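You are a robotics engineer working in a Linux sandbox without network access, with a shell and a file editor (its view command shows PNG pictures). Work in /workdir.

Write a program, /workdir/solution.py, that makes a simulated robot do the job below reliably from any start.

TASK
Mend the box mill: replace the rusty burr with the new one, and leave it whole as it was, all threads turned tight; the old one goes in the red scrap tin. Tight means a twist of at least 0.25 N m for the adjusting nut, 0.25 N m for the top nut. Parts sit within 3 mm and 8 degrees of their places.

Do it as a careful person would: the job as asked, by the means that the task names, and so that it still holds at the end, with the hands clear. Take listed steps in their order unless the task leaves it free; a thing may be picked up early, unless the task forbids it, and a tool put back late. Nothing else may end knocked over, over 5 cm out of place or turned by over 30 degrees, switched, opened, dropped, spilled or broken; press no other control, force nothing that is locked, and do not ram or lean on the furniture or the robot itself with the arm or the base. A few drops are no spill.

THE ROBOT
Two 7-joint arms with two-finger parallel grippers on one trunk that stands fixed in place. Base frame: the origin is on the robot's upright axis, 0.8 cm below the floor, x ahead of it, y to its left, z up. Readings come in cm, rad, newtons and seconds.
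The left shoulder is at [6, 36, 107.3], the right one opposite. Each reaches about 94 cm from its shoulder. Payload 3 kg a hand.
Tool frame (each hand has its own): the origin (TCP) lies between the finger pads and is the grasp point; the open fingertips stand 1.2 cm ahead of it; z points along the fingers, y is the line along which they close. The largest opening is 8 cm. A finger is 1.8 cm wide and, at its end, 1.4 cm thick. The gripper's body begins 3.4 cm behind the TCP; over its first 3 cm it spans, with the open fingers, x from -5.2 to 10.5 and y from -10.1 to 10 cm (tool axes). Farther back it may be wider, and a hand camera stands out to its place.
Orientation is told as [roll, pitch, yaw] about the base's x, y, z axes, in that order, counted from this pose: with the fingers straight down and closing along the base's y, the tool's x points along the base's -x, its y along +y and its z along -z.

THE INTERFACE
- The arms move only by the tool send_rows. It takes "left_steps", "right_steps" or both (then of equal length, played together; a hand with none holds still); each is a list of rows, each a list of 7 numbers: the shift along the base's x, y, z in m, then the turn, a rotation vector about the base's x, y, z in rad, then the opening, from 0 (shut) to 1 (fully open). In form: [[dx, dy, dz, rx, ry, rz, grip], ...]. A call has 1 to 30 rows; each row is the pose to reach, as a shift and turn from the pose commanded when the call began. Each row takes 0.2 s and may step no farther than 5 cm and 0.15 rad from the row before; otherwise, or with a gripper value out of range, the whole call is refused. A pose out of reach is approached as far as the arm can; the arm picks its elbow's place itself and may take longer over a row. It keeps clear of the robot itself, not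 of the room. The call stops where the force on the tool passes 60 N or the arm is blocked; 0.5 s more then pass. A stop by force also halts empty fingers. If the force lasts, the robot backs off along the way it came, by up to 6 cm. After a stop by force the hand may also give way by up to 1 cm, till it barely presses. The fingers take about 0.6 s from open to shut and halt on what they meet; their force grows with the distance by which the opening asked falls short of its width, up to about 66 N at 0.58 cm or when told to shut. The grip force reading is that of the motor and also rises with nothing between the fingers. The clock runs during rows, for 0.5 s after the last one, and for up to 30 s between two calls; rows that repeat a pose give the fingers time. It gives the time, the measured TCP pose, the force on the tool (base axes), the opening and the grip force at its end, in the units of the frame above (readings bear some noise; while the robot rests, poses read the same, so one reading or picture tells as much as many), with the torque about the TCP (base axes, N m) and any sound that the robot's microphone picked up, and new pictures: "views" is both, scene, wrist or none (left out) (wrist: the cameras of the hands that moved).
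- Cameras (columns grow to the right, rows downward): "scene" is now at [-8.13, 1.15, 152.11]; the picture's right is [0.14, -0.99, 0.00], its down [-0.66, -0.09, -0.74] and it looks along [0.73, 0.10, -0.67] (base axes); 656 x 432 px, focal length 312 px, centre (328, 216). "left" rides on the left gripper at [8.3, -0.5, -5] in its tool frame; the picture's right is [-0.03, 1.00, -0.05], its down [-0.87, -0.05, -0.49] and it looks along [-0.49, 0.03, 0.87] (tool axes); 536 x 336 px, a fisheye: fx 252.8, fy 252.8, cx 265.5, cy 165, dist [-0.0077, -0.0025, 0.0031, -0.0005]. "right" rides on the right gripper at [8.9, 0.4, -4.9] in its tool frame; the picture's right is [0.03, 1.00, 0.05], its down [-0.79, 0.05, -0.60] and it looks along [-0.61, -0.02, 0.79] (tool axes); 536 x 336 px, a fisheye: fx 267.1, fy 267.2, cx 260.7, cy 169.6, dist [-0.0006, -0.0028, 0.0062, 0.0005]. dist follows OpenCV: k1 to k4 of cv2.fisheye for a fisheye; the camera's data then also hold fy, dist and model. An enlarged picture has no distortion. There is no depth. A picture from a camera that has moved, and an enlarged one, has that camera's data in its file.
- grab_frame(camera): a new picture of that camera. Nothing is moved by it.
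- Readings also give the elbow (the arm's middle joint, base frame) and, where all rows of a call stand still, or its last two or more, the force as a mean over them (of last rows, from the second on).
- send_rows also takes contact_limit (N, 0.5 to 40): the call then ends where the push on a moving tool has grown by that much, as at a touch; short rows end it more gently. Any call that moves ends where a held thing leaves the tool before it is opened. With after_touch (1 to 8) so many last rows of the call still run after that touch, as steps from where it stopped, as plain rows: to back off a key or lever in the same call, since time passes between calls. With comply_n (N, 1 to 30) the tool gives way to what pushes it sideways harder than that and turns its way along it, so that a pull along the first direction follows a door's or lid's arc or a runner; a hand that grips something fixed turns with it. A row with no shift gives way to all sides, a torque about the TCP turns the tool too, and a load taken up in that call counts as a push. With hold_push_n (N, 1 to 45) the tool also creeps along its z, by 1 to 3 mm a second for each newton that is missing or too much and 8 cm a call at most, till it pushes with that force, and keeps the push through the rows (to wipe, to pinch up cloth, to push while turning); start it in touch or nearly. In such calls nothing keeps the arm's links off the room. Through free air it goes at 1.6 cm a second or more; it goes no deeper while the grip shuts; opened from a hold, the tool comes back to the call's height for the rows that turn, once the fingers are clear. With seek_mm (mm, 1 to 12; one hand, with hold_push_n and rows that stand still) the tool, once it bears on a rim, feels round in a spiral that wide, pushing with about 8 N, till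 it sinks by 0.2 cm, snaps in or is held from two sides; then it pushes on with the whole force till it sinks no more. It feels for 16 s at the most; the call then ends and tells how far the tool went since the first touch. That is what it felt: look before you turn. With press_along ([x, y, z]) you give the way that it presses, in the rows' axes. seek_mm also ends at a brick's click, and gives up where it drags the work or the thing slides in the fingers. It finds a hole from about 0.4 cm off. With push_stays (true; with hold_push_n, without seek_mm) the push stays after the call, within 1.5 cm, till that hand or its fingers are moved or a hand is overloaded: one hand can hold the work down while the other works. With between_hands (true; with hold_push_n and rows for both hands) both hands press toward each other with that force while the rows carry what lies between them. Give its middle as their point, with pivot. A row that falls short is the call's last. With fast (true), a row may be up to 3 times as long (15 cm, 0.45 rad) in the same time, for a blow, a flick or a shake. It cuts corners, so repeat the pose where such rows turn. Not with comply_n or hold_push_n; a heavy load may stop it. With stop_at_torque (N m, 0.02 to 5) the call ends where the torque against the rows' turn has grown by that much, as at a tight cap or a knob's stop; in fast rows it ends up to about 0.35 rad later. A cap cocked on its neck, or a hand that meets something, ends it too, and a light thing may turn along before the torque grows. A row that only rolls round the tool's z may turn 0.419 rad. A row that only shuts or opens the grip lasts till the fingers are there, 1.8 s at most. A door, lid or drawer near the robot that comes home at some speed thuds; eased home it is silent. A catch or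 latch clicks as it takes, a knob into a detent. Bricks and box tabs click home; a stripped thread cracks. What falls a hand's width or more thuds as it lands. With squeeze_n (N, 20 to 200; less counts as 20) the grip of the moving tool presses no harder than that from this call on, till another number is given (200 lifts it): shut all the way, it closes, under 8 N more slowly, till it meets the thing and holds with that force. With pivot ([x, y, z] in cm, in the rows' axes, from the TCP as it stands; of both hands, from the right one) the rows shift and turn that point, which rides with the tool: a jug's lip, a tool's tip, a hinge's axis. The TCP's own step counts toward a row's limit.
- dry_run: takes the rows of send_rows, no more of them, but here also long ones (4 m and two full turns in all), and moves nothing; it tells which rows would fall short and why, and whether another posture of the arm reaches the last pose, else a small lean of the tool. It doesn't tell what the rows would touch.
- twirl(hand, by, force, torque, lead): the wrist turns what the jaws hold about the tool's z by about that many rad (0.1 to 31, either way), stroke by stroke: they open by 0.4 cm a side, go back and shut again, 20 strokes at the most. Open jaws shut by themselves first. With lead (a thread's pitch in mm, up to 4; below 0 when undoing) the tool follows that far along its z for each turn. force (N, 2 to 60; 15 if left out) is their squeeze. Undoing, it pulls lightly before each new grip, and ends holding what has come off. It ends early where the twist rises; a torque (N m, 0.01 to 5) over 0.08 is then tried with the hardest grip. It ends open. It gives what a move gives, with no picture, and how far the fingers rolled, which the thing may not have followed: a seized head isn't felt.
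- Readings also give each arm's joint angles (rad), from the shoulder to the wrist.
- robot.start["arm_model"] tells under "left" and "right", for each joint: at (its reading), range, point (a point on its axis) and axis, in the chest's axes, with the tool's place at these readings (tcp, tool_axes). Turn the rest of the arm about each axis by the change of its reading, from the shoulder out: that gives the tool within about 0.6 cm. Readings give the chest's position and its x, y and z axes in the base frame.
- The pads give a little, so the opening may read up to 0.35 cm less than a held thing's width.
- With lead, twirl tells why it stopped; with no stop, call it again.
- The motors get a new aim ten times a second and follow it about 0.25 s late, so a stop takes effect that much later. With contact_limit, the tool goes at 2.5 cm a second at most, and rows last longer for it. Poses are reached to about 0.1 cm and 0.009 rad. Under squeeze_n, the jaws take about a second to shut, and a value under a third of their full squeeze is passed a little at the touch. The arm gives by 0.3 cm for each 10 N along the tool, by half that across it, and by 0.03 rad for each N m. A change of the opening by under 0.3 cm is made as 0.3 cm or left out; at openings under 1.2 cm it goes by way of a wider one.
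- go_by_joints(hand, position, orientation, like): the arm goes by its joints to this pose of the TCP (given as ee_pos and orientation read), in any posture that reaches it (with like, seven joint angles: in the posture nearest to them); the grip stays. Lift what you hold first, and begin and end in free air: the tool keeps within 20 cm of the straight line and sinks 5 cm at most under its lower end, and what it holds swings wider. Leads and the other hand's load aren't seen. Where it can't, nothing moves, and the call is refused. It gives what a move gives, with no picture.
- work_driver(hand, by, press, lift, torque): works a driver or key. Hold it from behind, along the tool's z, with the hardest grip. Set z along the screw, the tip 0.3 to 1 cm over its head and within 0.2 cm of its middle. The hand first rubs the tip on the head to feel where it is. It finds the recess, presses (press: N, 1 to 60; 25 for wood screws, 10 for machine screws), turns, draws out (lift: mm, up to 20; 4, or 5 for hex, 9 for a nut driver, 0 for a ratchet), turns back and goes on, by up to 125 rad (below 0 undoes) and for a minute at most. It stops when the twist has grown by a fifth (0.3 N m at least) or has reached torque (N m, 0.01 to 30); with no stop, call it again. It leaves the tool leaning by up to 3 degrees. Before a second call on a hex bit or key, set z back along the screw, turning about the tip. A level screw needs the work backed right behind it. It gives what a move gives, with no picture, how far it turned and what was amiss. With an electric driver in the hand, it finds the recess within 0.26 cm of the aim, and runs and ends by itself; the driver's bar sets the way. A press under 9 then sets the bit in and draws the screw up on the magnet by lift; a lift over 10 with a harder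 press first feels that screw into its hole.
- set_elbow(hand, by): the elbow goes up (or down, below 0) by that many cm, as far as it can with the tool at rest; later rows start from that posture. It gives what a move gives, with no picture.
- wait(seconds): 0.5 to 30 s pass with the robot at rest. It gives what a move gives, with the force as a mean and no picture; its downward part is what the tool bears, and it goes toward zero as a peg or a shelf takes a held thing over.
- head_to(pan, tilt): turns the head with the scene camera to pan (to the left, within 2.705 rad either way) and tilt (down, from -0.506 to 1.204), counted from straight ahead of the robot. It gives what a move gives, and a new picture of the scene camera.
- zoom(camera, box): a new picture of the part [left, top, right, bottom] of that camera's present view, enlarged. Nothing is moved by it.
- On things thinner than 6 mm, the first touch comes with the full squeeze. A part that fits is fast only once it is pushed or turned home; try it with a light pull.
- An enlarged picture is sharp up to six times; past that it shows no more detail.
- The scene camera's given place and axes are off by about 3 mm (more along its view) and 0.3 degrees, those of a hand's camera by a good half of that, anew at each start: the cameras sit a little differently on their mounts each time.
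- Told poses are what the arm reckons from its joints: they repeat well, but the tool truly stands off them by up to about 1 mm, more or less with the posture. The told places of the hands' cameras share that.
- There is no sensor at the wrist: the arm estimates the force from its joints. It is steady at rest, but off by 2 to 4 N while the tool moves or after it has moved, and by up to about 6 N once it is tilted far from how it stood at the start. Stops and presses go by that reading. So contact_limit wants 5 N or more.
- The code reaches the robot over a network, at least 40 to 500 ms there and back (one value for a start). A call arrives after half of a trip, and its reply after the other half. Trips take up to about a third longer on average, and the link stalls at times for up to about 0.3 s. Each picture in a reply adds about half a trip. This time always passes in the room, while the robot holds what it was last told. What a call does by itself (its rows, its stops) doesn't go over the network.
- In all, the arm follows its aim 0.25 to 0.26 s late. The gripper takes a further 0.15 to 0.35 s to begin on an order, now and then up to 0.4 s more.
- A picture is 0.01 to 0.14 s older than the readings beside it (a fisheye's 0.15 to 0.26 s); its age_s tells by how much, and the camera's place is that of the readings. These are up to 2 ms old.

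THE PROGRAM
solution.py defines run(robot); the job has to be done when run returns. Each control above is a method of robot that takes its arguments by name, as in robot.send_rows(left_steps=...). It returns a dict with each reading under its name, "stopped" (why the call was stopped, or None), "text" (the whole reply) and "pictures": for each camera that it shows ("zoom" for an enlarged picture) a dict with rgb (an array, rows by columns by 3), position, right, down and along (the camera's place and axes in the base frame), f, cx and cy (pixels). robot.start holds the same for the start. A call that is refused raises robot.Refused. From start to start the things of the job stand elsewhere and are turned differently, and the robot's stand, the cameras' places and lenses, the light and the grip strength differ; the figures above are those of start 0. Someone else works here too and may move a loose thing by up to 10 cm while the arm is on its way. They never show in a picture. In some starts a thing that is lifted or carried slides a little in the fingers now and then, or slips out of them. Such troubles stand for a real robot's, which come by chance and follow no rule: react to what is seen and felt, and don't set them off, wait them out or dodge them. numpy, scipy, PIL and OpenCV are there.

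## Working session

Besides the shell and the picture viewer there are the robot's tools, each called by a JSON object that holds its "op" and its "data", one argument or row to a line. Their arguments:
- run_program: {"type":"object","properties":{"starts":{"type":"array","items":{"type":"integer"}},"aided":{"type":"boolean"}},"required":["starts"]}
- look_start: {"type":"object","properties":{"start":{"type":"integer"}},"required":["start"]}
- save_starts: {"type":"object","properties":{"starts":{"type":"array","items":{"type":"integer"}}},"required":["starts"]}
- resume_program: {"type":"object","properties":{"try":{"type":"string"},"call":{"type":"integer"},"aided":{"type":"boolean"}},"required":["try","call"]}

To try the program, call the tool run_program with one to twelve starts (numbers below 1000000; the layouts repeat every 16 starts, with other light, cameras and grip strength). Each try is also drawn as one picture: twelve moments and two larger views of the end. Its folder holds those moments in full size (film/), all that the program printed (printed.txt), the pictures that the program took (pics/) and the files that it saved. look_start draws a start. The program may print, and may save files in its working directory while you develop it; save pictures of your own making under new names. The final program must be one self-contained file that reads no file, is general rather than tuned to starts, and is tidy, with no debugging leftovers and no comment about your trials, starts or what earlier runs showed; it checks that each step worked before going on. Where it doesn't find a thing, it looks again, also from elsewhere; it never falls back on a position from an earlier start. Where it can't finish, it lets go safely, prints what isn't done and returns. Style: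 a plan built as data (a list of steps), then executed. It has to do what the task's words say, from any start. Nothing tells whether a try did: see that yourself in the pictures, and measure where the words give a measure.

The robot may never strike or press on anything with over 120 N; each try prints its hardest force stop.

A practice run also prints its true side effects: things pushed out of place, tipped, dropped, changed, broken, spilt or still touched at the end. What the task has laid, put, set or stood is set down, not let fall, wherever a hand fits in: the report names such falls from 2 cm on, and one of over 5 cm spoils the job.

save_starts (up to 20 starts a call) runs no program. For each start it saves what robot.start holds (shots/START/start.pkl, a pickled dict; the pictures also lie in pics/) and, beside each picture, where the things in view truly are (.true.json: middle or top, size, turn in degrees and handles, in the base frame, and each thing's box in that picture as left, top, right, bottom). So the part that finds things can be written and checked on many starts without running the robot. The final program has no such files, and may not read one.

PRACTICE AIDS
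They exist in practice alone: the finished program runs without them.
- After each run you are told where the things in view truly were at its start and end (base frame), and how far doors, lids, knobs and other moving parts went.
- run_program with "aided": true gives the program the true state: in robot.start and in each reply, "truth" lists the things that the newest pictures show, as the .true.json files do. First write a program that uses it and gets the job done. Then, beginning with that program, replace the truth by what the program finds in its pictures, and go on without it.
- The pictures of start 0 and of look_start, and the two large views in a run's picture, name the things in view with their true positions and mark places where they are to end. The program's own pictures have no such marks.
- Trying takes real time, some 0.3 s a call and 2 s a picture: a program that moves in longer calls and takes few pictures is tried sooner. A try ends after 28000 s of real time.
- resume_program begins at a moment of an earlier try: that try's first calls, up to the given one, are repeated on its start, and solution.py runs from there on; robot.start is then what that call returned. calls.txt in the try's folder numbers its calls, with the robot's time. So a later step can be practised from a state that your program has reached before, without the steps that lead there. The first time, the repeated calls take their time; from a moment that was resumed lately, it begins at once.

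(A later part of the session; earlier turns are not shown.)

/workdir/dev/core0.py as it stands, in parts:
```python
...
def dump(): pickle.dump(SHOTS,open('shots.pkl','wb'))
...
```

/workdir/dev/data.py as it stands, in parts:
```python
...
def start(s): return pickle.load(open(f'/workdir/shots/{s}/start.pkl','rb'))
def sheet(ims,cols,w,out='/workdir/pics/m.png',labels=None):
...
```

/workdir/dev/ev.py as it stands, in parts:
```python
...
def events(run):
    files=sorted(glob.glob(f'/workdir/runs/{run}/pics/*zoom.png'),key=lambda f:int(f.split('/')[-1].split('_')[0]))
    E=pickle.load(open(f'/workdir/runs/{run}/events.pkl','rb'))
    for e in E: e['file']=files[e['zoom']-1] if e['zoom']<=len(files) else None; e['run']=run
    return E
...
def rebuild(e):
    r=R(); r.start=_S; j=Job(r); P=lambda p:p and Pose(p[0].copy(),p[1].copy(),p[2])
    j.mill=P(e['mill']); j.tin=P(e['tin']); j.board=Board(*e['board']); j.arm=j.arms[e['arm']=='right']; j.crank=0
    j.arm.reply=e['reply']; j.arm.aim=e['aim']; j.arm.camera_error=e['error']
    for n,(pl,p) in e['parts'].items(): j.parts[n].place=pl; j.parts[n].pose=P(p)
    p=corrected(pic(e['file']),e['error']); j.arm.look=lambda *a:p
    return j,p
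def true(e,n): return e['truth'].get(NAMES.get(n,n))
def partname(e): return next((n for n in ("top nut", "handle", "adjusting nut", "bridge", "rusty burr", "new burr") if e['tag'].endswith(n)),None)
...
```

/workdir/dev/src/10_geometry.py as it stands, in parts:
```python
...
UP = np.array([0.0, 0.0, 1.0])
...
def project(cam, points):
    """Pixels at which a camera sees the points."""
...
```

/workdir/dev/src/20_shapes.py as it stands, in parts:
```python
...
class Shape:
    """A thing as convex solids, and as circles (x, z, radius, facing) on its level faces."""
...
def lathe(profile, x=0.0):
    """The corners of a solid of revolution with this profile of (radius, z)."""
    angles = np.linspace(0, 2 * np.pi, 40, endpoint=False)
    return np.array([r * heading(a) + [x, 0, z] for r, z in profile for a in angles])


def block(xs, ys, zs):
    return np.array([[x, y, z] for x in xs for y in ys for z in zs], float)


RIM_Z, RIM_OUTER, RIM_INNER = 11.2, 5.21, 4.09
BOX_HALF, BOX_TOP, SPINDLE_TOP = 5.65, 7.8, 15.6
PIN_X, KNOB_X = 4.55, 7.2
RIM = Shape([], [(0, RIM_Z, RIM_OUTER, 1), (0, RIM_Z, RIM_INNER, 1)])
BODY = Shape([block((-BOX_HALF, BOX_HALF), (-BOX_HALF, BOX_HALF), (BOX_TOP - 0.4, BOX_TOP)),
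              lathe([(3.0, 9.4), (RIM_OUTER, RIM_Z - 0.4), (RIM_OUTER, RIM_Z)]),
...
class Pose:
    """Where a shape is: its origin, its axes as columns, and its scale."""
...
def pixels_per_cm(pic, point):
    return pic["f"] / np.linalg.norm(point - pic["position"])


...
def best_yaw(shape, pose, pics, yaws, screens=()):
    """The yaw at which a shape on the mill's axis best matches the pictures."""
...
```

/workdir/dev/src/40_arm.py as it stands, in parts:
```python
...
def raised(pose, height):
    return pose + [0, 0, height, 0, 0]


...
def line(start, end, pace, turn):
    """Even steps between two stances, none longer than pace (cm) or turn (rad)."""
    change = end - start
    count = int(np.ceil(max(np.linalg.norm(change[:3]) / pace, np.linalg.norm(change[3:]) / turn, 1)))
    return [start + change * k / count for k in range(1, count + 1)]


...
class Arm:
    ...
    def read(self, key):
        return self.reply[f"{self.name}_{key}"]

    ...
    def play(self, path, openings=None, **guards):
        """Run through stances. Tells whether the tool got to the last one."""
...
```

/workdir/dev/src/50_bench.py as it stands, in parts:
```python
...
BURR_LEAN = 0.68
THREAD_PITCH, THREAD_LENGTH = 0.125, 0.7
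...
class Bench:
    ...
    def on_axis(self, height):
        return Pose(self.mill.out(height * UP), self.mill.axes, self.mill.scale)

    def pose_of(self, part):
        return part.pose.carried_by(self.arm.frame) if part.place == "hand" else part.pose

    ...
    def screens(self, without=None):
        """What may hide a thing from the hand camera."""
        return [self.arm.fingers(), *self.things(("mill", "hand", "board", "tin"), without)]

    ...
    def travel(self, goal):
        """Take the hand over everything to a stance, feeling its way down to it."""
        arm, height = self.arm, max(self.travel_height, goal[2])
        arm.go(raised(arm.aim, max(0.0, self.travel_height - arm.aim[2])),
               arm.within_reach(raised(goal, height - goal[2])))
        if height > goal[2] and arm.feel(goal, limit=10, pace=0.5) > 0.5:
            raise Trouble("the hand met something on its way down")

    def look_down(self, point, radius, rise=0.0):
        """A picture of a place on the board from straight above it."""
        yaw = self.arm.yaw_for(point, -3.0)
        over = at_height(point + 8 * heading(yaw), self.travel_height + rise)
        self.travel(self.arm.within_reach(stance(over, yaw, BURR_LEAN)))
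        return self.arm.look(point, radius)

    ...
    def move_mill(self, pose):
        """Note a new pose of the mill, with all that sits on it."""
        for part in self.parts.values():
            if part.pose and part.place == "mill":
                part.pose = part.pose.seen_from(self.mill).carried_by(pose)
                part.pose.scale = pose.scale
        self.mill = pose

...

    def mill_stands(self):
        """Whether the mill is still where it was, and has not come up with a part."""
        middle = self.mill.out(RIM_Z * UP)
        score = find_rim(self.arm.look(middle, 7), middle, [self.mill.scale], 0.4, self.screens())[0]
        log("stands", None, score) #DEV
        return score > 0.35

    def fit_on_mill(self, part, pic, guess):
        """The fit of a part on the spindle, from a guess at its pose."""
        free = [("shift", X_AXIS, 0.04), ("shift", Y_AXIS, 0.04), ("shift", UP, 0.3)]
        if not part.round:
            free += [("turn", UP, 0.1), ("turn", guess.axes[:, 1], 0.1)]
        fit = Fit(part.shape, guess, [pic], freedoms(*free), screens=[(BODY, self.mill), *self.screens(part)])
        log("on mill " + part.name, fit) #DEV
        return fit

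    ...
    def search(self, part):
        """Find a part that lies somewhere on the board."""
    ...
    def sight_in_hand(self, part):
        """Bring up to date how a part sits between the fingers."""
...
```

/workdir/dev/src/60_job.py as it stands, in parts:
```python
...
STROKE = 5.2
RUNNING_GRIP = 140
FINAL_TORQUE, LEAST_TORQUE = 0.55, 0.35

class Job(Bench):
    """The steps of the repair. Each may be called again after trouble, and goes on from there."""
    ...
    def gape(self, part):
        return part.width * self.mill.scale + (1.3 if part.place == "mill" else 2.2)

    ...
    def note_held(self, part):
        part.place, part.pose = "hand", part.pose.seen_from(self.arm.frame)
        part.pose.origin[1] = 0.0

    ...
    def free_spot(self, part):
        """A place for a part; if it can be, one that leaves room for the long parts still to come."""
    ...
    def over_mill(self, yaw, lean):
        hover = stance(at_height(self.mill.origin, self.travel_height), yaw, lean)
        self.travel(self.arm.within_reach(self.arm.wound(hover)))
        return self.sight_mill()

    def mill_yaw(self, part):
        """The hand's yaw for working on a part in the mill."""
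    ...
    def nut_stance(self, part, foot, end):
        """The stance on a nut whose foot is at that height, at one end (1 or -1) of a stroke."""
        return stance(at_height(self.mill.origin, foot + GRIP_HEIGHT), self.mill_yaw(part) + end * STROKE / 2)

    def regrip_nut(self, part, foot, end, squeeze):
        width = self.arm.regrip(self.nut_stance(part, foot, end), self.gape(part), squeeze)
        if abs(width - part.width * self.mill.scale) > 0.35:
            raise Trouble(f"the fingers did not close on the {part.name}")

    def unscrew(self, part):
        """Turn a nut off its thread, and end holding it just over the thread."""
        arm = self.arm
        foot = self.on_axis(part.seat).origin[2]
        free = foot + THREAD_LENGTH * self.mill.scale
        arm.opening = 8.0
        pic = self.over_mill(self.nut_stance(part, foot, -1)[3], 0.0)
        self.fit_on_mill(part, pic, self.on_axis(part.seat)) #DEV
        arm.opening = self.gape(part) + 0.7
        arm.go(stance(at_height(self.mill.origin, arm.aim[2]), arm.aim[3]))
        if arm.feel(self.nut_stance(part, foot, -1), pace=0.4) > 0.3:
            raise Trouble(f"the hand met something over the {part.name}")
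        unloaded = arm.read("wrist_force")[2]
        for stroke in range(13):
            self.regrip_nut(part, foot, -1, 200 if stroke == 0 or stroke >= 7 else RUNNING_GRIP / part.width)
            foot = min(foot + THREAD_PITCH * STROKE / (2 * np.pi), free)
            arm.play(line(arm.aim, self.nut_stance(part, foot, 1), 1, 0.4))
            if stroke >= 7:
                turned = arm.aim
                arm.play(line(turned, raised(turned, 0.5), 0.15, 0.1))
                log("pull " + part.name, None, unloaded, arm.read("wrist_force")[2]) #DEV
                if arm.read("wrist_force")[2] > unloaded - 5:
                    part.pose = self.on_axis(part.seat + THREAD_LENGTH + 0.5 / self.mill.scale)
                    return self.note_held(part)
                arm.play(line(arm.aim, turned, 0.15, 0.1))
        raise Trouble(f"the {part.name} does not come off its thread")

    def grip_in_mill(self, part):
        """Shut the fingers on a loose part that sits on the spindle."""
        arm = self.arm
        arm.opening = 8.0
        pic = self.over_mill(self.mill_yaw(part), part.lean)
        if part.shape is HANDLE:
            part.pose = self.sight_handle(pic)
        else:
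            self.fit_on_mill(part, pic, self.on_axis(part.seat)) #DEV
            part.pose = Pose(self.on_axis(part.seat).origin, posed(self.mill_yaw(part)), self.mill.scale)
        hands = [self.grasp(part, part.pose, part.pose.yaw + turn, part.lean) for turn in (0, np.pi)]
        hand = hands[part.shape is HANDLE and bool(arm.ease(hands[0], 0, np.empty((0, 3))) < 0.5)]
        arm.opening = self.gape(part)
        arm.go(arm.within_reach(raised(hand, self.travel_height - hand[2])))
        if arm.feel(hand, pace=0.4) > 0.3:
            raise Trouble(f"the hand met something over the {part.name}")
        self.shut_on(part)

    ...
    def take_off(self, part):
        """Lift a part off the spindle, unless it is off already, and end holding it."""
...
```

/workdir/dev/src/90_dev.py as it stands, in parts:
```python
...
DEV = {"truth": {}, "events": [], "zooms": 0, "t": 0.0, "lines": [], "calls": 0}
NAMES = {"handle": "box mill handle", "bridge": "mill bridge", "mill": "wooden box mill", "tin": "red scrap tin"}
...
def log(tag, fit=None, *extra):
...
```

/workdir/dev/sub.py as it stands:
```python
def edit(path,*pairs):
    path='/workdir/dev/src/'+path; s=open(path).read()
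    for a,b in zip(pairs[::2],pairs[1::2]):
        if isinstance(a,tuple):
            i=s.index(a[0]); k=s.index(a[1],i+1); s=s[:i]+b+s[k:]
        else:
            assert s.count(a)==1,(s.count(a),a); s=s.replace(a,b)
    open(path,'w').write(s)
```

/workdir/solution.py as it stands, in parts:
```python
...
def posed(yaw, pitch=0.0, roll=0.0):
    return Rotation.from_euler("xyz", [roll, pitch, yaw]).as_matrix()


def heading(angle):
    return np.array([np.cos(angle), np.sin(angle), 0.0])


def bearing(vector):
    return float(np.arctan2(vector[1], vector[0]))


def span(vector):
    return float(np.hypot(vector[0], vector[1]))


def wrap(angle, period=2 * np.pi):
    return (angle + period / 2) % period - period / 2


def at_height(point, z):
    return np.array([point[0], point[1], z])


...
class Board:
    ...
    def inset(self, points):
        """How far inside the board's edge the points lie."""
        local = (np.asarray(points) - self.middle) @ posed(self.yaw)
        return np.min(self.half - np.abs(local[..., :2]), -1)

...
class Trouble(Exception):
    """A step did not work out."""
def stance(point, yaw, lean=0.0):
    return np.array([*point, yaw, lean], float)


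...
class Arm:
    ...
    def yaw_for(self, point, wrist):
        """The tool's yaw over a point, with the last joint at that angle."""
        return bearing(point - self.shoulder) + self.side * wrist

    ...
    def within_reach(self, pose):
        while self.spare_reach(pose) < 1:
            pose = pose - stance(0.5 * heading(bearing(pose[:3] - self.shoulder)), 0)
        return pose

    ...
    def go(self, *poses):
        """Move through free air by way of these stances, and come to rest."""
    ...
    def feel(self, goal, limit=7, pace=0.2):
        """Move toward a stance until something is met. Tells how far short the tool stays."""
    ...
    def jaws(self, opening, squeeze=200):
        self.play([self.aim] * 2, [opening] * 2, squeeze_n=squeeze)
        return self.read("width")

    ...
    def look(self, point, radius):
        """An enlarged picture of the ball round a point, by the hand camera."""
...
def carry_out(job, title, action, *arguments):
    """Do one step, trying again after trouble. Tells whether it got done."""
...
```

```bash
cd /workdir && cat > dev/x2.py <<'E'

def experiment(job, key):
    arm, robot = job.arm, job.robot
    T = lambda n: DEV["truth"][NAMES.get(n, n)]
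    if "start10" in key:
        print([t["centre"] for t in robot.robot.start.get("truth", []) if t["name"] == "mill bridge"])
        robot.grab_frame(camera="scene"); print(DEV["t"], T("bridge")["centre"], T("bridge")["yaw"])
        return
    part = job.parts["top nut"]; seat = job.on_axis(part.seat).origin[2]
    foot = seat + THREAD_LENGTH * job.mill.scale
    arm.opening = job.gape(part) + 0.7
    job.over_mill(job.mill_yaw(part), 0.0)
    job.travel(job.nut_stance(part, foot, 0))
    for stroke in range(7):
        job.regrip_nut(part, foot, 1, 200)
        foot -= 0.09
        end = job.nut_stance(part, foot - 0.1, -1); end[3] = arm.aim[3] - min(5.2, 5.6 * 2 * np.pi - part.run_on)
        part.run_on += arm.aim[3] - end[3]
        arm.play(line(arm.aim, end, 1, 0.4)); print(T("top nut")["yaw"], T("top nut")["foot_top_z"][0], arm.read("wrist_force")[2], end="; ")
    for k in range(10):
        w = job.regrip_nut(part, seat + 0.15, 0, 200)
        arm.play(line(arm.aim, raised(arm.aim, -0.33), 0.15, 0.1))
        tw = [arm.read("wrist_torque")[2]]; ys = [T("top nut")["yaw"]]
        for i in range(10):
            arm.play(line(arm.aim, arm.aim - [0, 0, 0, 0.06 if k < 3 else 0.03, 0], 1, 0.016)); tw.append(arm.read("wrist_torque")[2]); ys.append(T("top nut")["yaw"])
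        print("\n", (np.array(tw) * 100).astype(int), np.array(ys).astype(int)[::2], "mill", T("mill")["yaw"], T("handle")["yaw"], T("handle")["tilt"], end="")
    job.regrip_nut(part, seat + 0.15, 0, 200)
    arm.play(line(arm.aim, raised(arm.aim, -0.33), 0.15, 0.1))
    tw = [arm.read("wrist_torque")[2]]; ys = [T("top nut")["yaw"]]
    for i in range(30):
        arm.play(line(arm.aim, arm.aim + [0, 0, 0, 0.03, 0], 1, 0.016)); tw.append(arm.read("wrist_torque")[2]); ys.append(T("top nut")["yaw"])
    print("\nback", (np.array(tw) * 100).astype(int), np.array(ys).astype(int)[::2], "mill", T("mill")["yaw"], T("handle")["yaw"])
E
python3 - <<'E'
import pickle
f='/workdir/runs/016_start10/events.pkl'; E=pickle.load(open(f,'rb'))
if not any(e['call']==135 for e in E):
    e=dict([e for e in E if e['call']==136][0]); e['call']=135; E.append(e); pickle.dump(E,open(f,'wb'))
E
tail -2 runs/018_start8/calls.txt; head -2 runs/018_start8/calls.txt; tail -1 runs/018_start8/log.txt | cut -c1-100
```

```text
416 875.0 s send_rows
417 875.1 s zoom
1 4.0 s send_rows
2 7.0 s send_rows
[417 t875 z10] end | 
```

```bash
cd /workdir && python3 dev/mkresume.py dev/x2.py 016_start10:135 018_start8:417:016_start8
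```

```text
016_start10:135 388.9 set down rusty burr
018_start8:417:016_start8 875.1 end
```

{"op": "resume_program", "data": {
  "try": "016_start10",
  "call": 135,
  "aided": true
}}

```text
start 10: the program ran to its end; ended at 391 s after 4 calls; force stops 0; side effects: mill bridge on the floor; mill burr old is still touched; picture: runs/019_start10/film.png
truly, at the start (base frame, cm): wooden box mill middle [58.0, 44.0, 85.4], turned -57.0 degrees; new burr middle [61.3, 32.7, 79.3], turned 135.0 degrees; mill bridge middle [58.4, 44.2, 89.3], turned -57.0 degrees; box mill handle middle [60.5, 41.0, 92.6], turned -57.0 degrees; adjusting nut middle [58.4, 44.2, 90.3], turned -57.0 degrees; top nut middle [58.4, 44.2, 93.2], turned -41.0 degrees; rusty burr middle [58.4, 44.2, 87.1], turned -57.0 degrees; red scrap tin top [67.1, 8.8, 78.0], turned 143.0 degrees; measure button middle [51.6, 74.2, 79.5], slid to -0.0 (shut 0.0, open 0.3); bottle stopper middle [76.9, 71.9, 108.8], turned 55.0 degrees; wire bail middle [76.9, 71.9, 108.2], turned to 0.0 degrees (shut 0.0, open 115.0); red scrap tin middle [67.1, 8.8, 78.4], turned 53.0 degrees; laser measure middle [53.5, 73.8, 77.9], turned -11.0 degrees; mending board middle [62.6, 34.5, 77.0], turned -76.0 degrees
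truly, at the end (base frame, cm): wooden box mill middle [58.0, 43.9, 85.4], turned -57.0 degrees; new burr middle [61.3, 32.7, 79.3], turned 135.0 degrees; mill bridge middle [25.8, 28.9, 0.9], turned 6.0 degrees; box mill handle middle [67.5, 26.1, 79.6], turned -31.0 degrees; adjusting nut middle [63.6, 19.8, 78.1], turned 28.0 degrees; rusty burr middle [67.2, 8.7, 79.6], turned -85.0 degrees; red scrap tin top [67.1, 8.8, 78.0], turned 143.0 degrees; red scrap tin middle [67.1, 8.8, 78.4], turned 53.0 degrees; orange half middle [90.2, -3.7, 79.1], turned -5.0 degrees; mending board middle [62.6, 34.5, 77.0], turned -76.0 degrees; orange half middle [89.5, -10.3, 79.1], turned -6.0 degrees; fruit plate middle [91.7, -7.2, 77.5], turned -6.0 degrees; orange half middle [95.6, -7.5, 79.1], turned -6.0 degrees; box mill leaflet middle [99.4, 31.2, 89.7], turned -71.0 degrees; pickling board middle [85.4, 18.7, 44.1], turned -78.0 degrees; cup of rice middle [93.4, -28.9, 79.0], turned 7.0 degrees
truly, parts that move: measure button slides from 0 (shut) to 3 (open) mm: -0 at the start, -0 to -0 on the way, -0 at the end; wire bail turns from 0 (shut) to 115 (open) degrees: 0 at the start, 0 to 0 on the way, 0 at the end
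[[57.4, 25.8, 78.0]]
390.8 [25.8, 28.9, 0.9] 6.0
t 391 calls 139 zooms 0 real 11 cpu 0
```

{"op": "resume_program", "data": {
  "try": "018_start8",
  "call": 417,
  "aided": true
}}

```text
start 8: the program ran to its end; ended at 1136 s after 173 calls; force stops 0; side effects: mill nut is still touched; picture: runs/020_start8/film.png
truly, at the start (base frame, cm): wooden box mill middle [68.0, -3.8, 84.5], turned -68.0 degrees; new burr middle [60.1, -17.1, 78.7], turned 64.0 degrees; mill bridge middle [68.4, -3.6, 88.0], turned -68.0 degrees; box mill handle middle [69.7, -6.9, 91.1], turned -68.0 degrees; adjusting nut middle [68.4, -3.6, 88.9], turned -68.0 degrees; top nut middle [68.4, -3.6, 91.6], turned 28.0 degrees; rusty burr middle [68.4, -3.6, 86.0], turned -68.0 degrees; red scrap tin top [67.3, -29.3, 77.6], turned 106.0 degrees; measure button middle [66.9, 32.4, 79.1], slid to -0.0 (shut 0.0, open 0.3); red scrap tin middle [67.3, -29.3, 78.0], turned 16.0 degrees; laser measure middle [68.7, 31.9, 77.5], turned -14.0 degrees; mending board middle [74.1, -7.7, 76.6], turned -96.0 degrees
truly, at the end (base frame, cm): wooden box mill middle [68.2, -3.7, 84.5], turned -76.0 degrees; new burr middle [68.7, -3.7, 86.0], turned 76.0 degrees; mill bridge middle [68.6, -3.6, 88.0], turned -77.0 degrees; box mill handle middle [69.2, -7.0, 91.3], turned -82.0 degrees; adjusting nut middle [68.6, -3.6, 88.9], turned 76.0 degrees; top nut middle [68.6, -3.6, 91.5], turned -44.0 degrees; rusty burr middle [67.2, -29.2, 79.1], turned 135.0 degrees; red scrap tin top [67.3, -29.3, 77.6], turned 106.0 degrees; mending board middle [74.2, -7.7, 76.6], turned -96.0 degrees; red scrap tin middle [67.3, -29.3, 78.0], turned 16.0 degrees; box mill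 leaflet middle [104.0, -18.4, 89.4], turned -91.0 degrees; measure button middle [66.9, 32.4, 79.1], slid to -0.0 (shut 0.0, open 0.3); laser measure middle [68.7, 31.9, 77.5], turned -14.0 degrees; glass water bottle middle [98.5, 25.2, 91.9], turned 19.0 degrees; bottle stopper middle [98.5, 25.2, 107.6], turned 19.0 degrees
truly, parts that move: measure button slides from 0 (shut) to 3 (open) mm: -0 at the start, -0 to -0 on the way, -0 at the end
-28.0 91.1 2.8; 32.0 91.0 2.5; 93.0 90.9 2.5; 165.0 90.8 2.3; -133.0 90.7 2.2; -60.0 90.6 3.2; 72.0 90.5 2.5; 
 [ 2 13  2  6 12  4 -1  0  1  3 10] [72 65 58 51 45 38] mill -75.0 -76.0 0
 [ 8  4  4 11 14 12 13 13 12 -4  4] [40 37 31 24 17 10] mill -75.0 -76.0 0
 [-7  3  7  1  6  8 11 23 25 27 28] [ 10   3  -7 -15 -22 -29] mill -75.0 -77.0 0
 [10 27 20 24 28 28 24 23  6  0  7] [-29 -31 -32 -33 -33 -33] mill -75.0 -78.0 0
 [-2 17 14 20 20 19 28 19 15 17 11] [-33 -35 -36 -37 -37 -37] mill -76.0 -79.0 0
 [ 7 28 28 43 40 26 28 28 22 22 19] [-37 -39 -39 -40 -41 -41] mill -76.0 -80.0 0
 [ 4 28 37 28 27 23 33 28  6 19 20] [-41 -42 -43 -43 -44 -44] mill -76.0 -81.0 0
 [11 40 39 46 39 35 34 28 32 33 27] [-44 -45 -46 -47 -47 -48] mill -76.0 -83.0 0
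 [11 25 26 33 40 27 19 28 22 30 28] [-47 -47 -48 -49 -49 -50] mill -76.0 -84.0 0
 [-5 -2  1 15 15 30 33 42 38 32 28] [-50 -50 -50 -50 -51 -51] mill -76.0 -84.0 0
back [ -1 -19 -17 -13 -13 -10  -9 -11 -22 -15 -11  -2   0  -6  -6   3   7   7  18  21  18  21  21  16  12   3 -13 -15 -20 -17 -25] [-51 -51 -50 -49 -49 -48 -48 -48 -48 -48 -48 -48 -48 -47 -46 -44] mill -76.0 -82.0
t 1136 calls 590 zooms 1 real 972 cpu 2
```

```bash
cd /workdir && cat > dev/wt.py <<'E'
import sys,re,numpy as np
def table(run,a=0,b=9999):
    out=[]
    for l in open(f'/workdir/runs/{run}/log.txt'):
        if l.startswith('    '):
            n=int(l.split()[0])
            if a<=n<=b:
                g=lambda k:eval(re.search(' '+k+r'(\[.*?\])',l)[1])
                out.append([n,np.degrees(g('o')[2]),float(re.search(r'Tz(\S+)',l)[1]),float(re.search(r' w(\S+)',l)[1]),*g('F'),*g('p'),'squeeze' in l])
    return np.array(out)
E
python3 - <<'E'
import sys; sys.path.insert(0,'dev')
from wt import *
np.set_printoptions(linewidth=220)
t=table('020_start8'); i=np.where(t[:,-1]>0)[0]
for a,b in zip(i[7:],list(i[8:])+[len(t)]): print(int(t[a,1]),(t[a:b,3]*100).round().astype(int))
t=table('016_start3',357,427); i=np.where(t[:,-1]>0)[0]
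for a,b in zip(i,list(i[1:])+[len(t)]): 
    if b-a>5: print(int(t[a,1]),(t[a:b,3]*100).round().astype(int))
t=table('016_start8',222,312); i=np.where(t[:,-1]>0)[0]
for a,b in zip(i,list(i[1:])+[len(t)]): 
    if b-a>7: print(int(t[a,1]),(t[a:b,3]*100).round().astype(int))
E
```

```text
67 [214 214 214 214 214 214 214 214 214 214 214 214]
67 [206 205 203 203 203 203 203 203 203 203 203 203]
67 [210 210 210 210 208 206 206 206 205 206 206 206]
67 [213 213 214 214 214 214 214 214 214 214 214 213]
67 [211 211 211 211 211 213 214 214 214 214 214 214]
67 [208 208 208 210 210 211 211 213 213 214 214 214]
67 [203 203 205 206 206 208 210 211 211 213 213 214]
67 [203 203 203 203 205 206 206 208 210 211 211 211]
67 [203 203 203 203 203 203 205 206 208 210 210 211]
67 [205 205 203 203 203 203 203 205 206 206 210 210]
67 [206 206 206 210 210 211 211 211 213 214 214 214 214 214 214 214 214 213 211 211 210 208 206 205 203 203 203 203 203 203 205 206]
62 [239 239 239 239 239 239 238 237 237 237 234 234 232 231 230 228]
62 [237 237 237 237 237 238 238 239 239 239 239 239 239 239 239 239]
62 [230 230 230 230 231 232 232 234 235 235 237 237 238 238 239 239]
62 [225 225 225 225 227 227]
67 [298 298 298 299 299 301 301 302 302 306 306 306 306 306 306 306]
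67 [298 298 298 298 299 299 301 301 302 304 306 306 306 306 306 306]
66 [298 298 298 298 299 299 301 301 302 304 306 306 306 306 306 306]
67 [299 299 298 298 298 299 301 301 302 302 304 306 306 306 306 306]
```

```bash
cd /workdir; for r in 015_start0 016_start4; do grep -B3 'left the tool' runs/$r/log.txt | grep '^    ' | sed -e 's/ d\[[^]]*\]//; s/ F\[.*Tz[^ ]*//; s/ q7.*e\[[^]]*\]//' | cut -c1-190; grep TROUBLE runs/$r/log.txt | cut -c1-170; done; grep -h 'in hand' runs/016*/log.txt | awk '{print}' | sed -e 's/^\[[^]]*\] in hand //; s/ yaw [-0-9.]*//g' | awk '{ if ($0 !~ /true tilt [0-2] /) print }' | cut -c1-170 | head -20
```

```text
    53 t147.2 n21 p[60.0, 30.13, 99.86] o[-0.002, -0.002, -1.213] w2.49 q7 -1.395 {}
    54 t148.4 n3 p[59.74, 31.49, 99.88] o[0.0, -0.002, -1.487] w2.49 q7 -1.639 {}
    55 t153.2 n21 p[59.74, 31.47, 89.37] o[0.0, -0.002, -1.487] w2.49 q7 -1.829 {'contact_limit': 10}
    56 t155.0 n16 p[59.74, 31.47, 85.98] o[-0.002, -0.002, -1.487] w0.0 q7 -1.887 {'contact_limit': 10} STOP stopped in row 7 (left hand): the held thing left the tool; the commanded pose is
    191 t516.5 n10 p[82.91, 32.24, 77.79] o[-0.002, 0.0, -1.368] w5.29 {'contact_limit': 7} 
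    192 t518.1 n2 p[82.91, 32.25, 77.8] o[-0.002, 0.0, -1.368] w3.0 {'squeeze_n': 200} 
    193 t519.2 n2 p[82.9, 32.24, 80.85] o[-0.002, 0.0, -1.368] w3.0 {} 
    194 t521.1 n14 p[82.56, 31.32, 95.61] o[0.0, 0.0, -1.351] w0.0 {} STOP heard: thud stopped in row 6 (left hand): the held thing left the tool; the commanded pose is now the measured one
    217 t575.0 n8 p[82.45, 29.17, 80.81] o[-0.002, 0.003, -2.587] w5.22 {'contact_limit': 7} 
    218 t577.8 n10 p[82.48, 29.15, 77.83] o[-0.002, 0.003, -2.587] w5.22 {'contact_limit': 7} 
    219 t579.8 n2 p[82.46, 29.14, 77.81] o[-0.002, 0.002, -2.587] w3.0 {'squeeze_n': 200} 
    220 t581.1 n2 p[82.39, 29.2, 80.82] o[-0.002, 0.002, -2.587] w0.0 {} STOP stopped in row 2 (left hand): the held thing left the tool; the commanded pose is now the measured one
    324 t851.4 n10 p[70.96, 23.51, 77.82] o[-0.003, 0.0, -1.36] w4.29 {'contact_limit': 7} 
    325 t853.1 n2 p[70.96, 23.52, 77.78] o[-0.003, 0.0, -1.36] w2.0 {'squeeze_n': 200} 
    326 t854.2 n2 p[70.92, 23.54, 80.76] o[-0.005, 0.0, -1.36] w2.0 {} 
    327 t855.6 n11 p[70.94, 23.58, 88.47] o[-0.003, 0.0, -1.36] w0.0 {} STOP stopped in row 3 (left hand): the held thing left the tool; the commanded pose is now the measured one
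[194 t521 z36] TROUBLE the part slipped out of the fingers / put on the adjusting nut true [84.3, 32.5, 76.8] [76.4, 77.3] tilt 0 | 
[220 t581 z40] TROUBLE the part slipped out of the fingers / put on the adjusting nut true [82.3, 29.3, 76.8] [76.4, 77.3] tilt 0 | 
[327 t856 z54] TROUBLE the part slipped out of the fingers / put on the top nut true [69.2, 23.3, 77.3] [76.4, 78.3] tilt 0 | 
handle sup 0.63 tilt 7.2 err [-0.02 -0.05 -0.  ] true tilt 7 | [-0.05  0.02 -0.05] -0.0 stayed 0.49 [ 0.  0. -0.]
handle sup 0.64 tilt 9.7 err [ 0.04 -0.17 -0.37] true tilt 7 | [-0.01 -0.01  0.12] 0.05 stayed 0.52 [-0.  0. -0.]
handle sup 0.49 tilt 7.4 err [ 0.02 -0.46 -0.65] true tilt 7 | [-0.35 -0.01  0.44] 0.01 stayed 0.42 [ 0.  0. -0.]
handle sup 0.42 tilt 6.6 err [-0.07 -0.09 -0.22] true tilt 7 | [-0.07 -0.03  0.04] -0.0 stayed 0.42 [-0.   -0.01 -0.  ]
handle sup 0.62 tilt 6.2 err [-0.27 -0.2   0.03] true tilt 7 | [ 0.24  0.03 -0.15] -0.05 stayed 0.27 [0. 0. 0.]
handle sup 0.51 tilt 4.9 err [-0.06 -0.02 -0.15] true tilt 7 | [-0.14 -0.04  0.13] -0.05 stayed 0.39 [ 0.   -0.01  0.  ]
handle sup 0.54 tilt 7.1 err [-0.03 -0.09 -0.14] true tilt 7 | [-0.02  0.01  0.04] -0.0 stayed 0.55 [-0.  0. -0.]
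handle sup 0.52 tilt 7.9 err [ 0.08 -0.11 -0.14] true tilt 8 | [-0.01 -0.    0.05] 0.0 stayed 0.57 [ 0. -0.  0.]
```

```bash
cd /workdir && cat > dev/t_hand.py <<'E'
from ev import *
# error of the believed in-hand pose (before the sighting) and of the chosen one, in tool axes
for run in sys.argv[1:]:
    out=[]
    for e in events(run):
        if e['tag'].startswith('in hand'):
            j,p=rebuild(e); n=partname(e); part=j.parts[n]; t=true(e,n)
            b=j.pose_of(part).out(part.middle)-t['centre']; DEV['job']=None
            try: j.sight_in_hand(part); a=j.pose_of(part).out(part.middle)-t['centre']
            except Trouble: a=b*0+9
            if np.abs(b).max()>0.2 or np.abs(a).max()>0.2: print(run,e['call'],n,'before',b,'after',a,'tilt',t['tilt'],DEV['lines'][-1].split('|')[1][:80])
E
cd dev && python3 t_hand.py 016_start{1,3,4,6,8,10,11,13}; cd ..; grep -h -E '\] (entry|rest)' runs/016*/log.txt | sed -e 's/^\[[^]]*\] //; s/ true.*|//' | sort | awk '{k=$1" "$2; v[k]=v[k]" "$NF} END{for(k in v) print k, v[k]}' | sort; grep -h 'on mill' runs/016*/log.txt | sed -e 's/^\[[^]]*\] on mill //; s/ yaw.*//' | awk '{k=$1; v[k]=v[k]" "$NF} END{for(k in v) print k, v[k]}'
```

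```text
entry adjusting  0.04 0.05 0.06 0.09 0.1 0.12 0.37
entry bridge  0.04 0.05 0.05 0.05 0.08 0.08 0.09
entry handle  0.03 0.03 0.05 0.13 0.19 0.22
entry new  0.01 0.04 0.04 0.06 0.06 0.06 0.07
entry top  0.09 0.22 0.3 0.33 0.33 0.35 0.62
rest adjusting  -0.0 -0.04 0.02 0.04 0.17 0.18 0.2
rest bridge  -0.0 -0.01 -0.02 -0.05 -0.07 0.01 0.04
rest handle  -0.01 -0.05 -0.21 -0.24 0.03 0.07
rest new  -0.05 0.0 0.03 0.06 0.07 0.07 0.08
rest top  -0.13 0.03 0.1 0.11 0.11 0.16
new  0.00 0.00 0.00 0.00 0.00 0.00 0.00
bridge  0.70 0.78 0.64 0.62 0.62 0.77 0.69 0.71 0.73 0.61 0.60 0.70 0.67 0.75 0.79
rusty  0.00 0.00 0.00 0.00 0.00 0.00 0.00 0.00
adjusting  0.81 0.75 0.79 0.59 0.51 0.42 0.75 0.66 0.51 0.84 0.78 0.70 0.74 0.59 0.66 0.69 0.64 0.57 0.78 0.85 0.69 0.72 0.74 0.75
top  0.40 0.53 0.52 0.48 0.54 0.66 0.45 0.57 0.51 0.55 0.51 0.51 0.57 0.72 0.53 0.53 0.60 0.74 0.59 0.64 0.63 0.51 0.57 0.64
handle  0.52 0.54 0.42 0.54 0.55 0.50 0.48 0.46 0.53 0.46 0.52 0.67 0.69 0.55 0.60 0.51 0.54 0.48 0.54 0.38 0.49 0.51 0.68 0.51 0.44 0.54 0.45 0.51 0.51 0.51 0.46 0.42 0.39 0.59 0.51 0.60 0.48 0.59 0.40 0.44 0.72 0.54 0.42 0.62 0.51 0.48 0.60 0.64 0.53 0.47 0.57 0.38 0.40 0.53 0.64 0.63 0.55 0.60Traceback (most recent call last):
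  File "/workdir/dev/t_hand.py", line 9, in <module>
    try: j.sight_in_hand(part); a=j.pose_of(part).out(part.middle)-t['centre']
         ~~~~~~~~~~~~~~~^^^^^^
  File "<string>", line 299, in sight_in_hand
  File "<string>", line 20, in log
AttributeError: 'NoneType' object has no attribute 'parts'
```

```bash
cd /workdir/dev && sed -i "s/DEV\['job'\]=None/DEV['job']=j/" t_hand.py && python3 t_hand.py 016_start{1,3,4,6,8,10,11,13}; python3 - <<'E'
from ev import *
ims=[]
for s in (1,4,8,11):
    for e in events(f'016_start{s}'):
        if e['tag'] in('on mill rusty burr','on mill new burr'):
            j,p=rebuild(e); c=project(p,j.mill.out(10*UP)).astype(int); r=int(4.5*pixels_per_cm(p,j.mill.out(10*UP)))
            ims.append(p['rgb'][max(0,c[1]-r):c[1]+r,max(0,c[0]-r):c[0]+r]*1.3)
sheet(ims,4,260)
E
```

```text
016_start3 82 handle before [-0.06  0.06  0.1 ] after [-0.27 -0.2   0.03] tilt 7  [ 0.24  0.03 -0.15] -0.05 stayed 0.27 [0. 0. 0.]
016_start3 117 adjusting nut before [-0.03  0.01 -0.29] after [-0.17 -0.07 -0.18] tilt 0  [-0.16  0.   -0.11] -0.01 stayed 0.3 [0. 0. 0.]
016_start3 132 bridge before [-0.03 -0.    0.  ] after [ 0.    0.14 -0.27] tilt 0  [-0.15  0.05  0.27] -0.04 stayed 0.34 [0.   0.01 0.  ]
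016_start6 53 top nut before [ 0.07 -0.01  0.25] after [0.07 0.07 0.01] tilt 0  [ 0.02 -0.    0.23] 0.1 stayed 0.53 [ 0. -0.  0.]
016_start6 249 handle before [-0.   -0.02  0.05] after [-0.01 -0.14 -0.25] tilt 0  [-0.    0.03  0.08] 0.06 stayed 0.53 [0.   0.01 0.  ]
016_start8 54 top nut before [0.04 0.02 0.24] after [0.03 0.04 0.18] tilt 0  [-0.   -0.02  0.06] 0.0 stayed 0.37 [0. 0. 0.]
016_start10 68 handle before [ 0.02 -0.11 -0.06] after [ 0.04 -0.17 -0.37] tilt 7  [-0.01 -0.01  0.12] 0.05 stayed 0.52 [-0.  0. -0.]
016_start11 270 handle before [-0.06 -0.04  0.03] after [ 0.01 -0.3  -0.38] tilt 0  [-0.25  0.06  0.41] 0.0 stayed 0.2 [0.   0.01 0.  ]
```

View /workdir/pics/m.png

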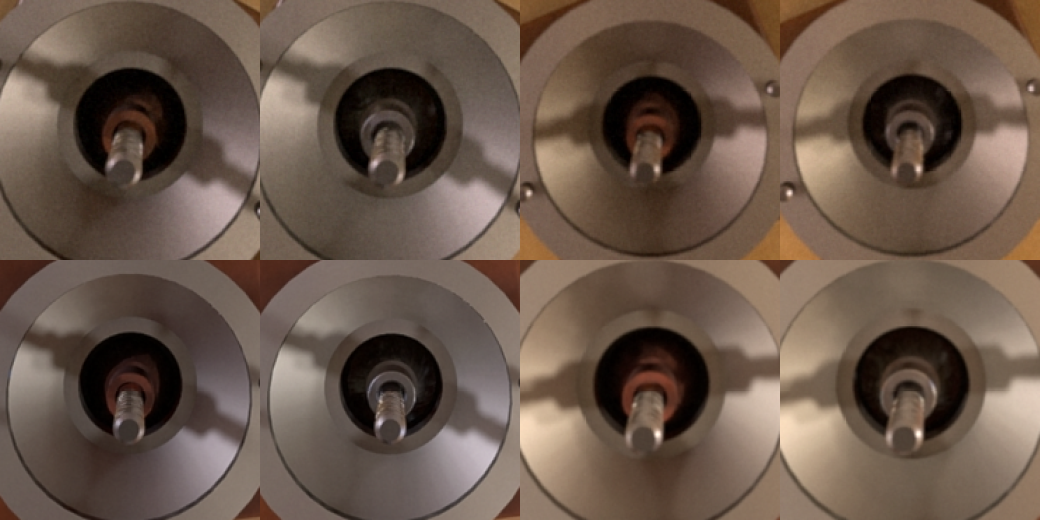

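```bash
cd /workdir && cp -r dev/src dev/src_016 && cat > dev/e1.py <<'E'
from sub import edit
edit('20_shapes.py',
('BODY = Shape(','BULK ='),
'''SPINDLE = Shape([lathe([(0.39, RIM_Z), (0.39, SPINDLE_TOP - 0.1), (0.29, SPINDLE_TOP)])])
BODY = Shape([block((-BOX_HALF, BOX_HALF), (-BOX_HALF, BOX_HALF), (BOX_TOP - 0.4, BOX_TOP)),
              lathe([(3.0, 9.4), (RIM_OUTER, RIM_Z - 0.4), (RIM_OUTER, RIM_Z)]),
              *(lathe([(0.27, RIM_Z), (0.27, RIM_Z + 0.5), (0.18, RIM_Z + 0.6)], x)
                for x in (-PIN_X, PIN_X)), *SPINDLE.solids], RIM.circles)
''')
edit('50_bench.py',
'screens=[(BODY, self.mill), *self.screens(part)])','screens=[(SPINDLE, self.mill), *self.screens(part)])',
'''    def mill_stands(self):''','''    def follow_mill(self):
        """Bring the mill's yaw up to date while the hand is at a nut. Tells how far it has turned."""
        pic, before = self.arm.look(self.mill.out(BOX_TOP * UP), 8.5), self.mill.yaw
        yaw = best_yaw(BODY, self.mill, [pic], before + np.arange(-0.6, 0.61, 0.02), self.screens())
        self.move_mill(Pose(self.mill.origin, posed(yaw), self.mill.scale))
        log("follow", None, np.degrees(yaw), DEV["truth"].get("wooden box mill", {}).get("yaw")) #DEV
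        return wrap(yaw - before)

    def mill_stands(self):''')
edit('60_job.py',
('    def unscrew(self','    def grip_in_mill'),
'''    def wrench(self, part, foot, way, count):
        """Turn a nut a little with the hardest grip, bearing down so that the mill stays put.

        Each count takes the nut at another angle. Gives the twists felt on the way.
        """
        arm, twists = self.arm, []
        self.regrip_nut(part, foot + 0.2, 0.11 * way * (count - 3), 200)
        arm.play(line(arm.aim, raised(arm.aim, -0.35), 0.15, 0.1))
        while len(twists) < 7 and (way == UNDO or sum(twists[-2:]) < 2 * FINAL_TWIST):
            arm.play(line(arm.aim, arm.aim + [0, 0, 0, 0.05 * way, 0], 1, 0.03))
            twists.append(-way * arm.read("wrist_torque")[2])
        log("twists", None, twists, arm.read("width"), [DEV["truth"].get(n, {}).get("yaw", 0) for n in (part.name, "box mill handle")]) #DEV
        return np.array(twists)

    def loosen(self, part, foot):
        """Break a tight nut loose without dragging the mill round."""
        for count in range(6):
            twists = self.wrench(part, foot, UNDO, count)
            if self.follow_mill() > 0.2:
                raise Trouble(f"the mill turns along with the {part.name}")
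            if twists.mean() < 0.15:
                return

    def unscrew(self, part):
        """Turn a nut off its thread, and end holding it just over the thread."""
        arm = self.arm
        foot = self.on_axis(part.seat).origin[2]
        free = foot + THREAD_LENGTH * self.mill.scale
        arm.opening = 8.0
        pic = self.over_mill(self.nut_stance(part, foot, 0)[3], 0.0)
        self.fit_on_mill(part, pic, self.on_axis(part.seat)) #DEV
        arm.opening = self.gape(part) + 0.7
        arm.go(stance(at_height(self.mill.origin, arm.aim[2]), arm.aim[3]))
        if arm.feel(self.nut_stance(part, foot, 0), pace=0.4) > 0.3:
            raise Trouble(f"the hand met something over the {part.name}")
        unloaded = arm.read("wrist_force")[2]
        self.loosen(part, foot)
        for stroke in range(13):
            self.regrip_nut(part, foot, -1, 200 if stroke == 0 or stroke >= 7 else RUNNING_GRIP / part.width)
            foot = min(foot + THREAD_PITCH * STROKE / (2 * np.pi), free)
            arm.play(line(arm.aim, self.nut_stance(part, foot, 1), 1, 0.4))
            if stroke >= 7:
                turned = arm.aim
                arm.play(line(turned, raised(turned, 0.5), 0.15, 0.1))
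                log("pull " + part.name, None, unloaded, arm.read("wrist_force")[2]) #DEV
                if arm.read("wrist_force")[2] > unloaded - 5:
                    part.pose = self.on_axis(part.seat + THREAD_LENGTH + 0.5 / self.mill.scale)
                    return self.note_held(part)
                arm.play(line(arm.aim, turned, 0.15, 0.1))
        raise Trouble(f"the {part.name} does not come off its thread")

''',
'FINAL_TORQUE, LEAST_TORQUE = 0.55, 0.35','UNDO, DO_UP = 1, -1\nFINAL_TWIST, LEAST_TWIST = 0.55, 0.3')
E
cd dev && python3 e1.py && cd .. && grep -h '\] pull' runs/016*/log.txt | sed -e 's/.*| //' | tr '\n' ';'
cat > dev/x3.py <<'E'

def drop_test(job, name, times=3):
    arm, part = job.arm, job.parts[name]
    rng = np.random.default_rng(int(abs(job.mill.origin[1]) * 1000) + len(name))
    for k in range(times):
        on_mill = part.place == "mill"
        job.take_off(part)
        arm.go(raised(arm.aim, max(0, job.travel_height - arm.aim[2])))
        way = heading(bearing(job.free_spot(part).origin - arm.aim[:3])) if on_mill else heading(bearing(job.mill.origin - arm.aim[:3]))
        d = rng.uniform(0, 7) if on_mill else rng.uniform(0, 6)
        if not on_mill and span(job.mill.origin - arm.aim[:3]) < 16: way = heading(bearing(job.board.middle + posed(job.board.yaw) @ [0, -15 * np.sign((job.mill.origin - job.board.middle) @ posed(job.board.yaw)[:, 1]), 0] - arm.aim[:3]))
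        if on_mill:
            arm.go(arm.aim + stance(d * way, 0)); arm.jaws(8)
        else:
            n = int(d / 2.5) + 3
            arm.play([arm.aim + stance(2.5 * way * (i + 1), 0) for i in range(n)], [0] * (n - 3) + [8.0] * 3)
        part.place, part.pose = "unknown", job.pose_of(part)
        near = at_height(part.pose.out(part.middle), job.board.middle[2])
        job.look_down(near, 17, rise=7); job.robot.grab_frame(camera="scene")
        t = DEV["truth"][NAMES.get(name, name)]; c = np.array(t["centre"])
        log("wide " + name)
        print(f"{name[:5]} d{span(near - job.mill.origin):.0f}>r{span(c - job.mill.origin):.1f} z{t['foot_top_z'][0] - job.board.middle[2]:.1f} tilt {t['tilt']} went {span(c - near):.0f} in {job.board.inset(c):.0f}")
        if c[2] < 70: return
        yaw = arm.yaw_for(c, -3.0)
        for aside in (0, -7, 7):
            job.travel(arm.within_reach(stance(at_height(c + 8 * heading(yaw) + aside * heading(yaw + np.pi / 2), job.travel_height + 2), yaw, BURR_LEAN)))
            arm.look(c + rng.uniform(-1, 1, 3), part.radius + 4); log("close " + name)
        if t["tilt"] > 10 or abs(t["foot_top_z"][0] - job.board.middle[2]) > 0.3: return
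        axes = posed(np.radians(t["yaw"]))
        part.place, part.pose = "board", Pose(at_height(c - job.mill.scale * part.middle[0] * axes[:, 0], job.board.middle[2]), axes, job.mill.scale)

PLAN = PLAN[:5] + [("drop " + n, drop_test, n) for n in ("top nut", "handle", "adjusting nut", "bridge", "rusty burr", "new burr")]
def plain_run(robot):
    global ATTEMPTS
    job = DEV["job"] = Job(robot)
    for k, step in enumerate(PLAN):
        ATTEMPTS = 3 if k < 5 else 1
        carry_out(job, *step)
E
cat dev/src/*.py dev/x3.py > solution.py; python3 -c "import ast;ast.parse(open('solution.py').read())"
```

```text
-0.3 -1.2;0.3 -1.4;1.9 1.2;1.5 1.3;0.9 -8.6;0.9 -1.5;-0.1 -11.0;-0.1 -3.4;2.8 -8.8;2.8 -0.5;2.6 -9.4;2.6 -2.1;-1.6 -1.3;-0.5 -7.1;-0.5 -1.9;-0.7 -11.3;-0.7 -0.8;1.0 -10.9;1.0 -1.2;0.6 -0.9;1.0 -0.7;-0.1 -1.8;0.5 -1.3;
```

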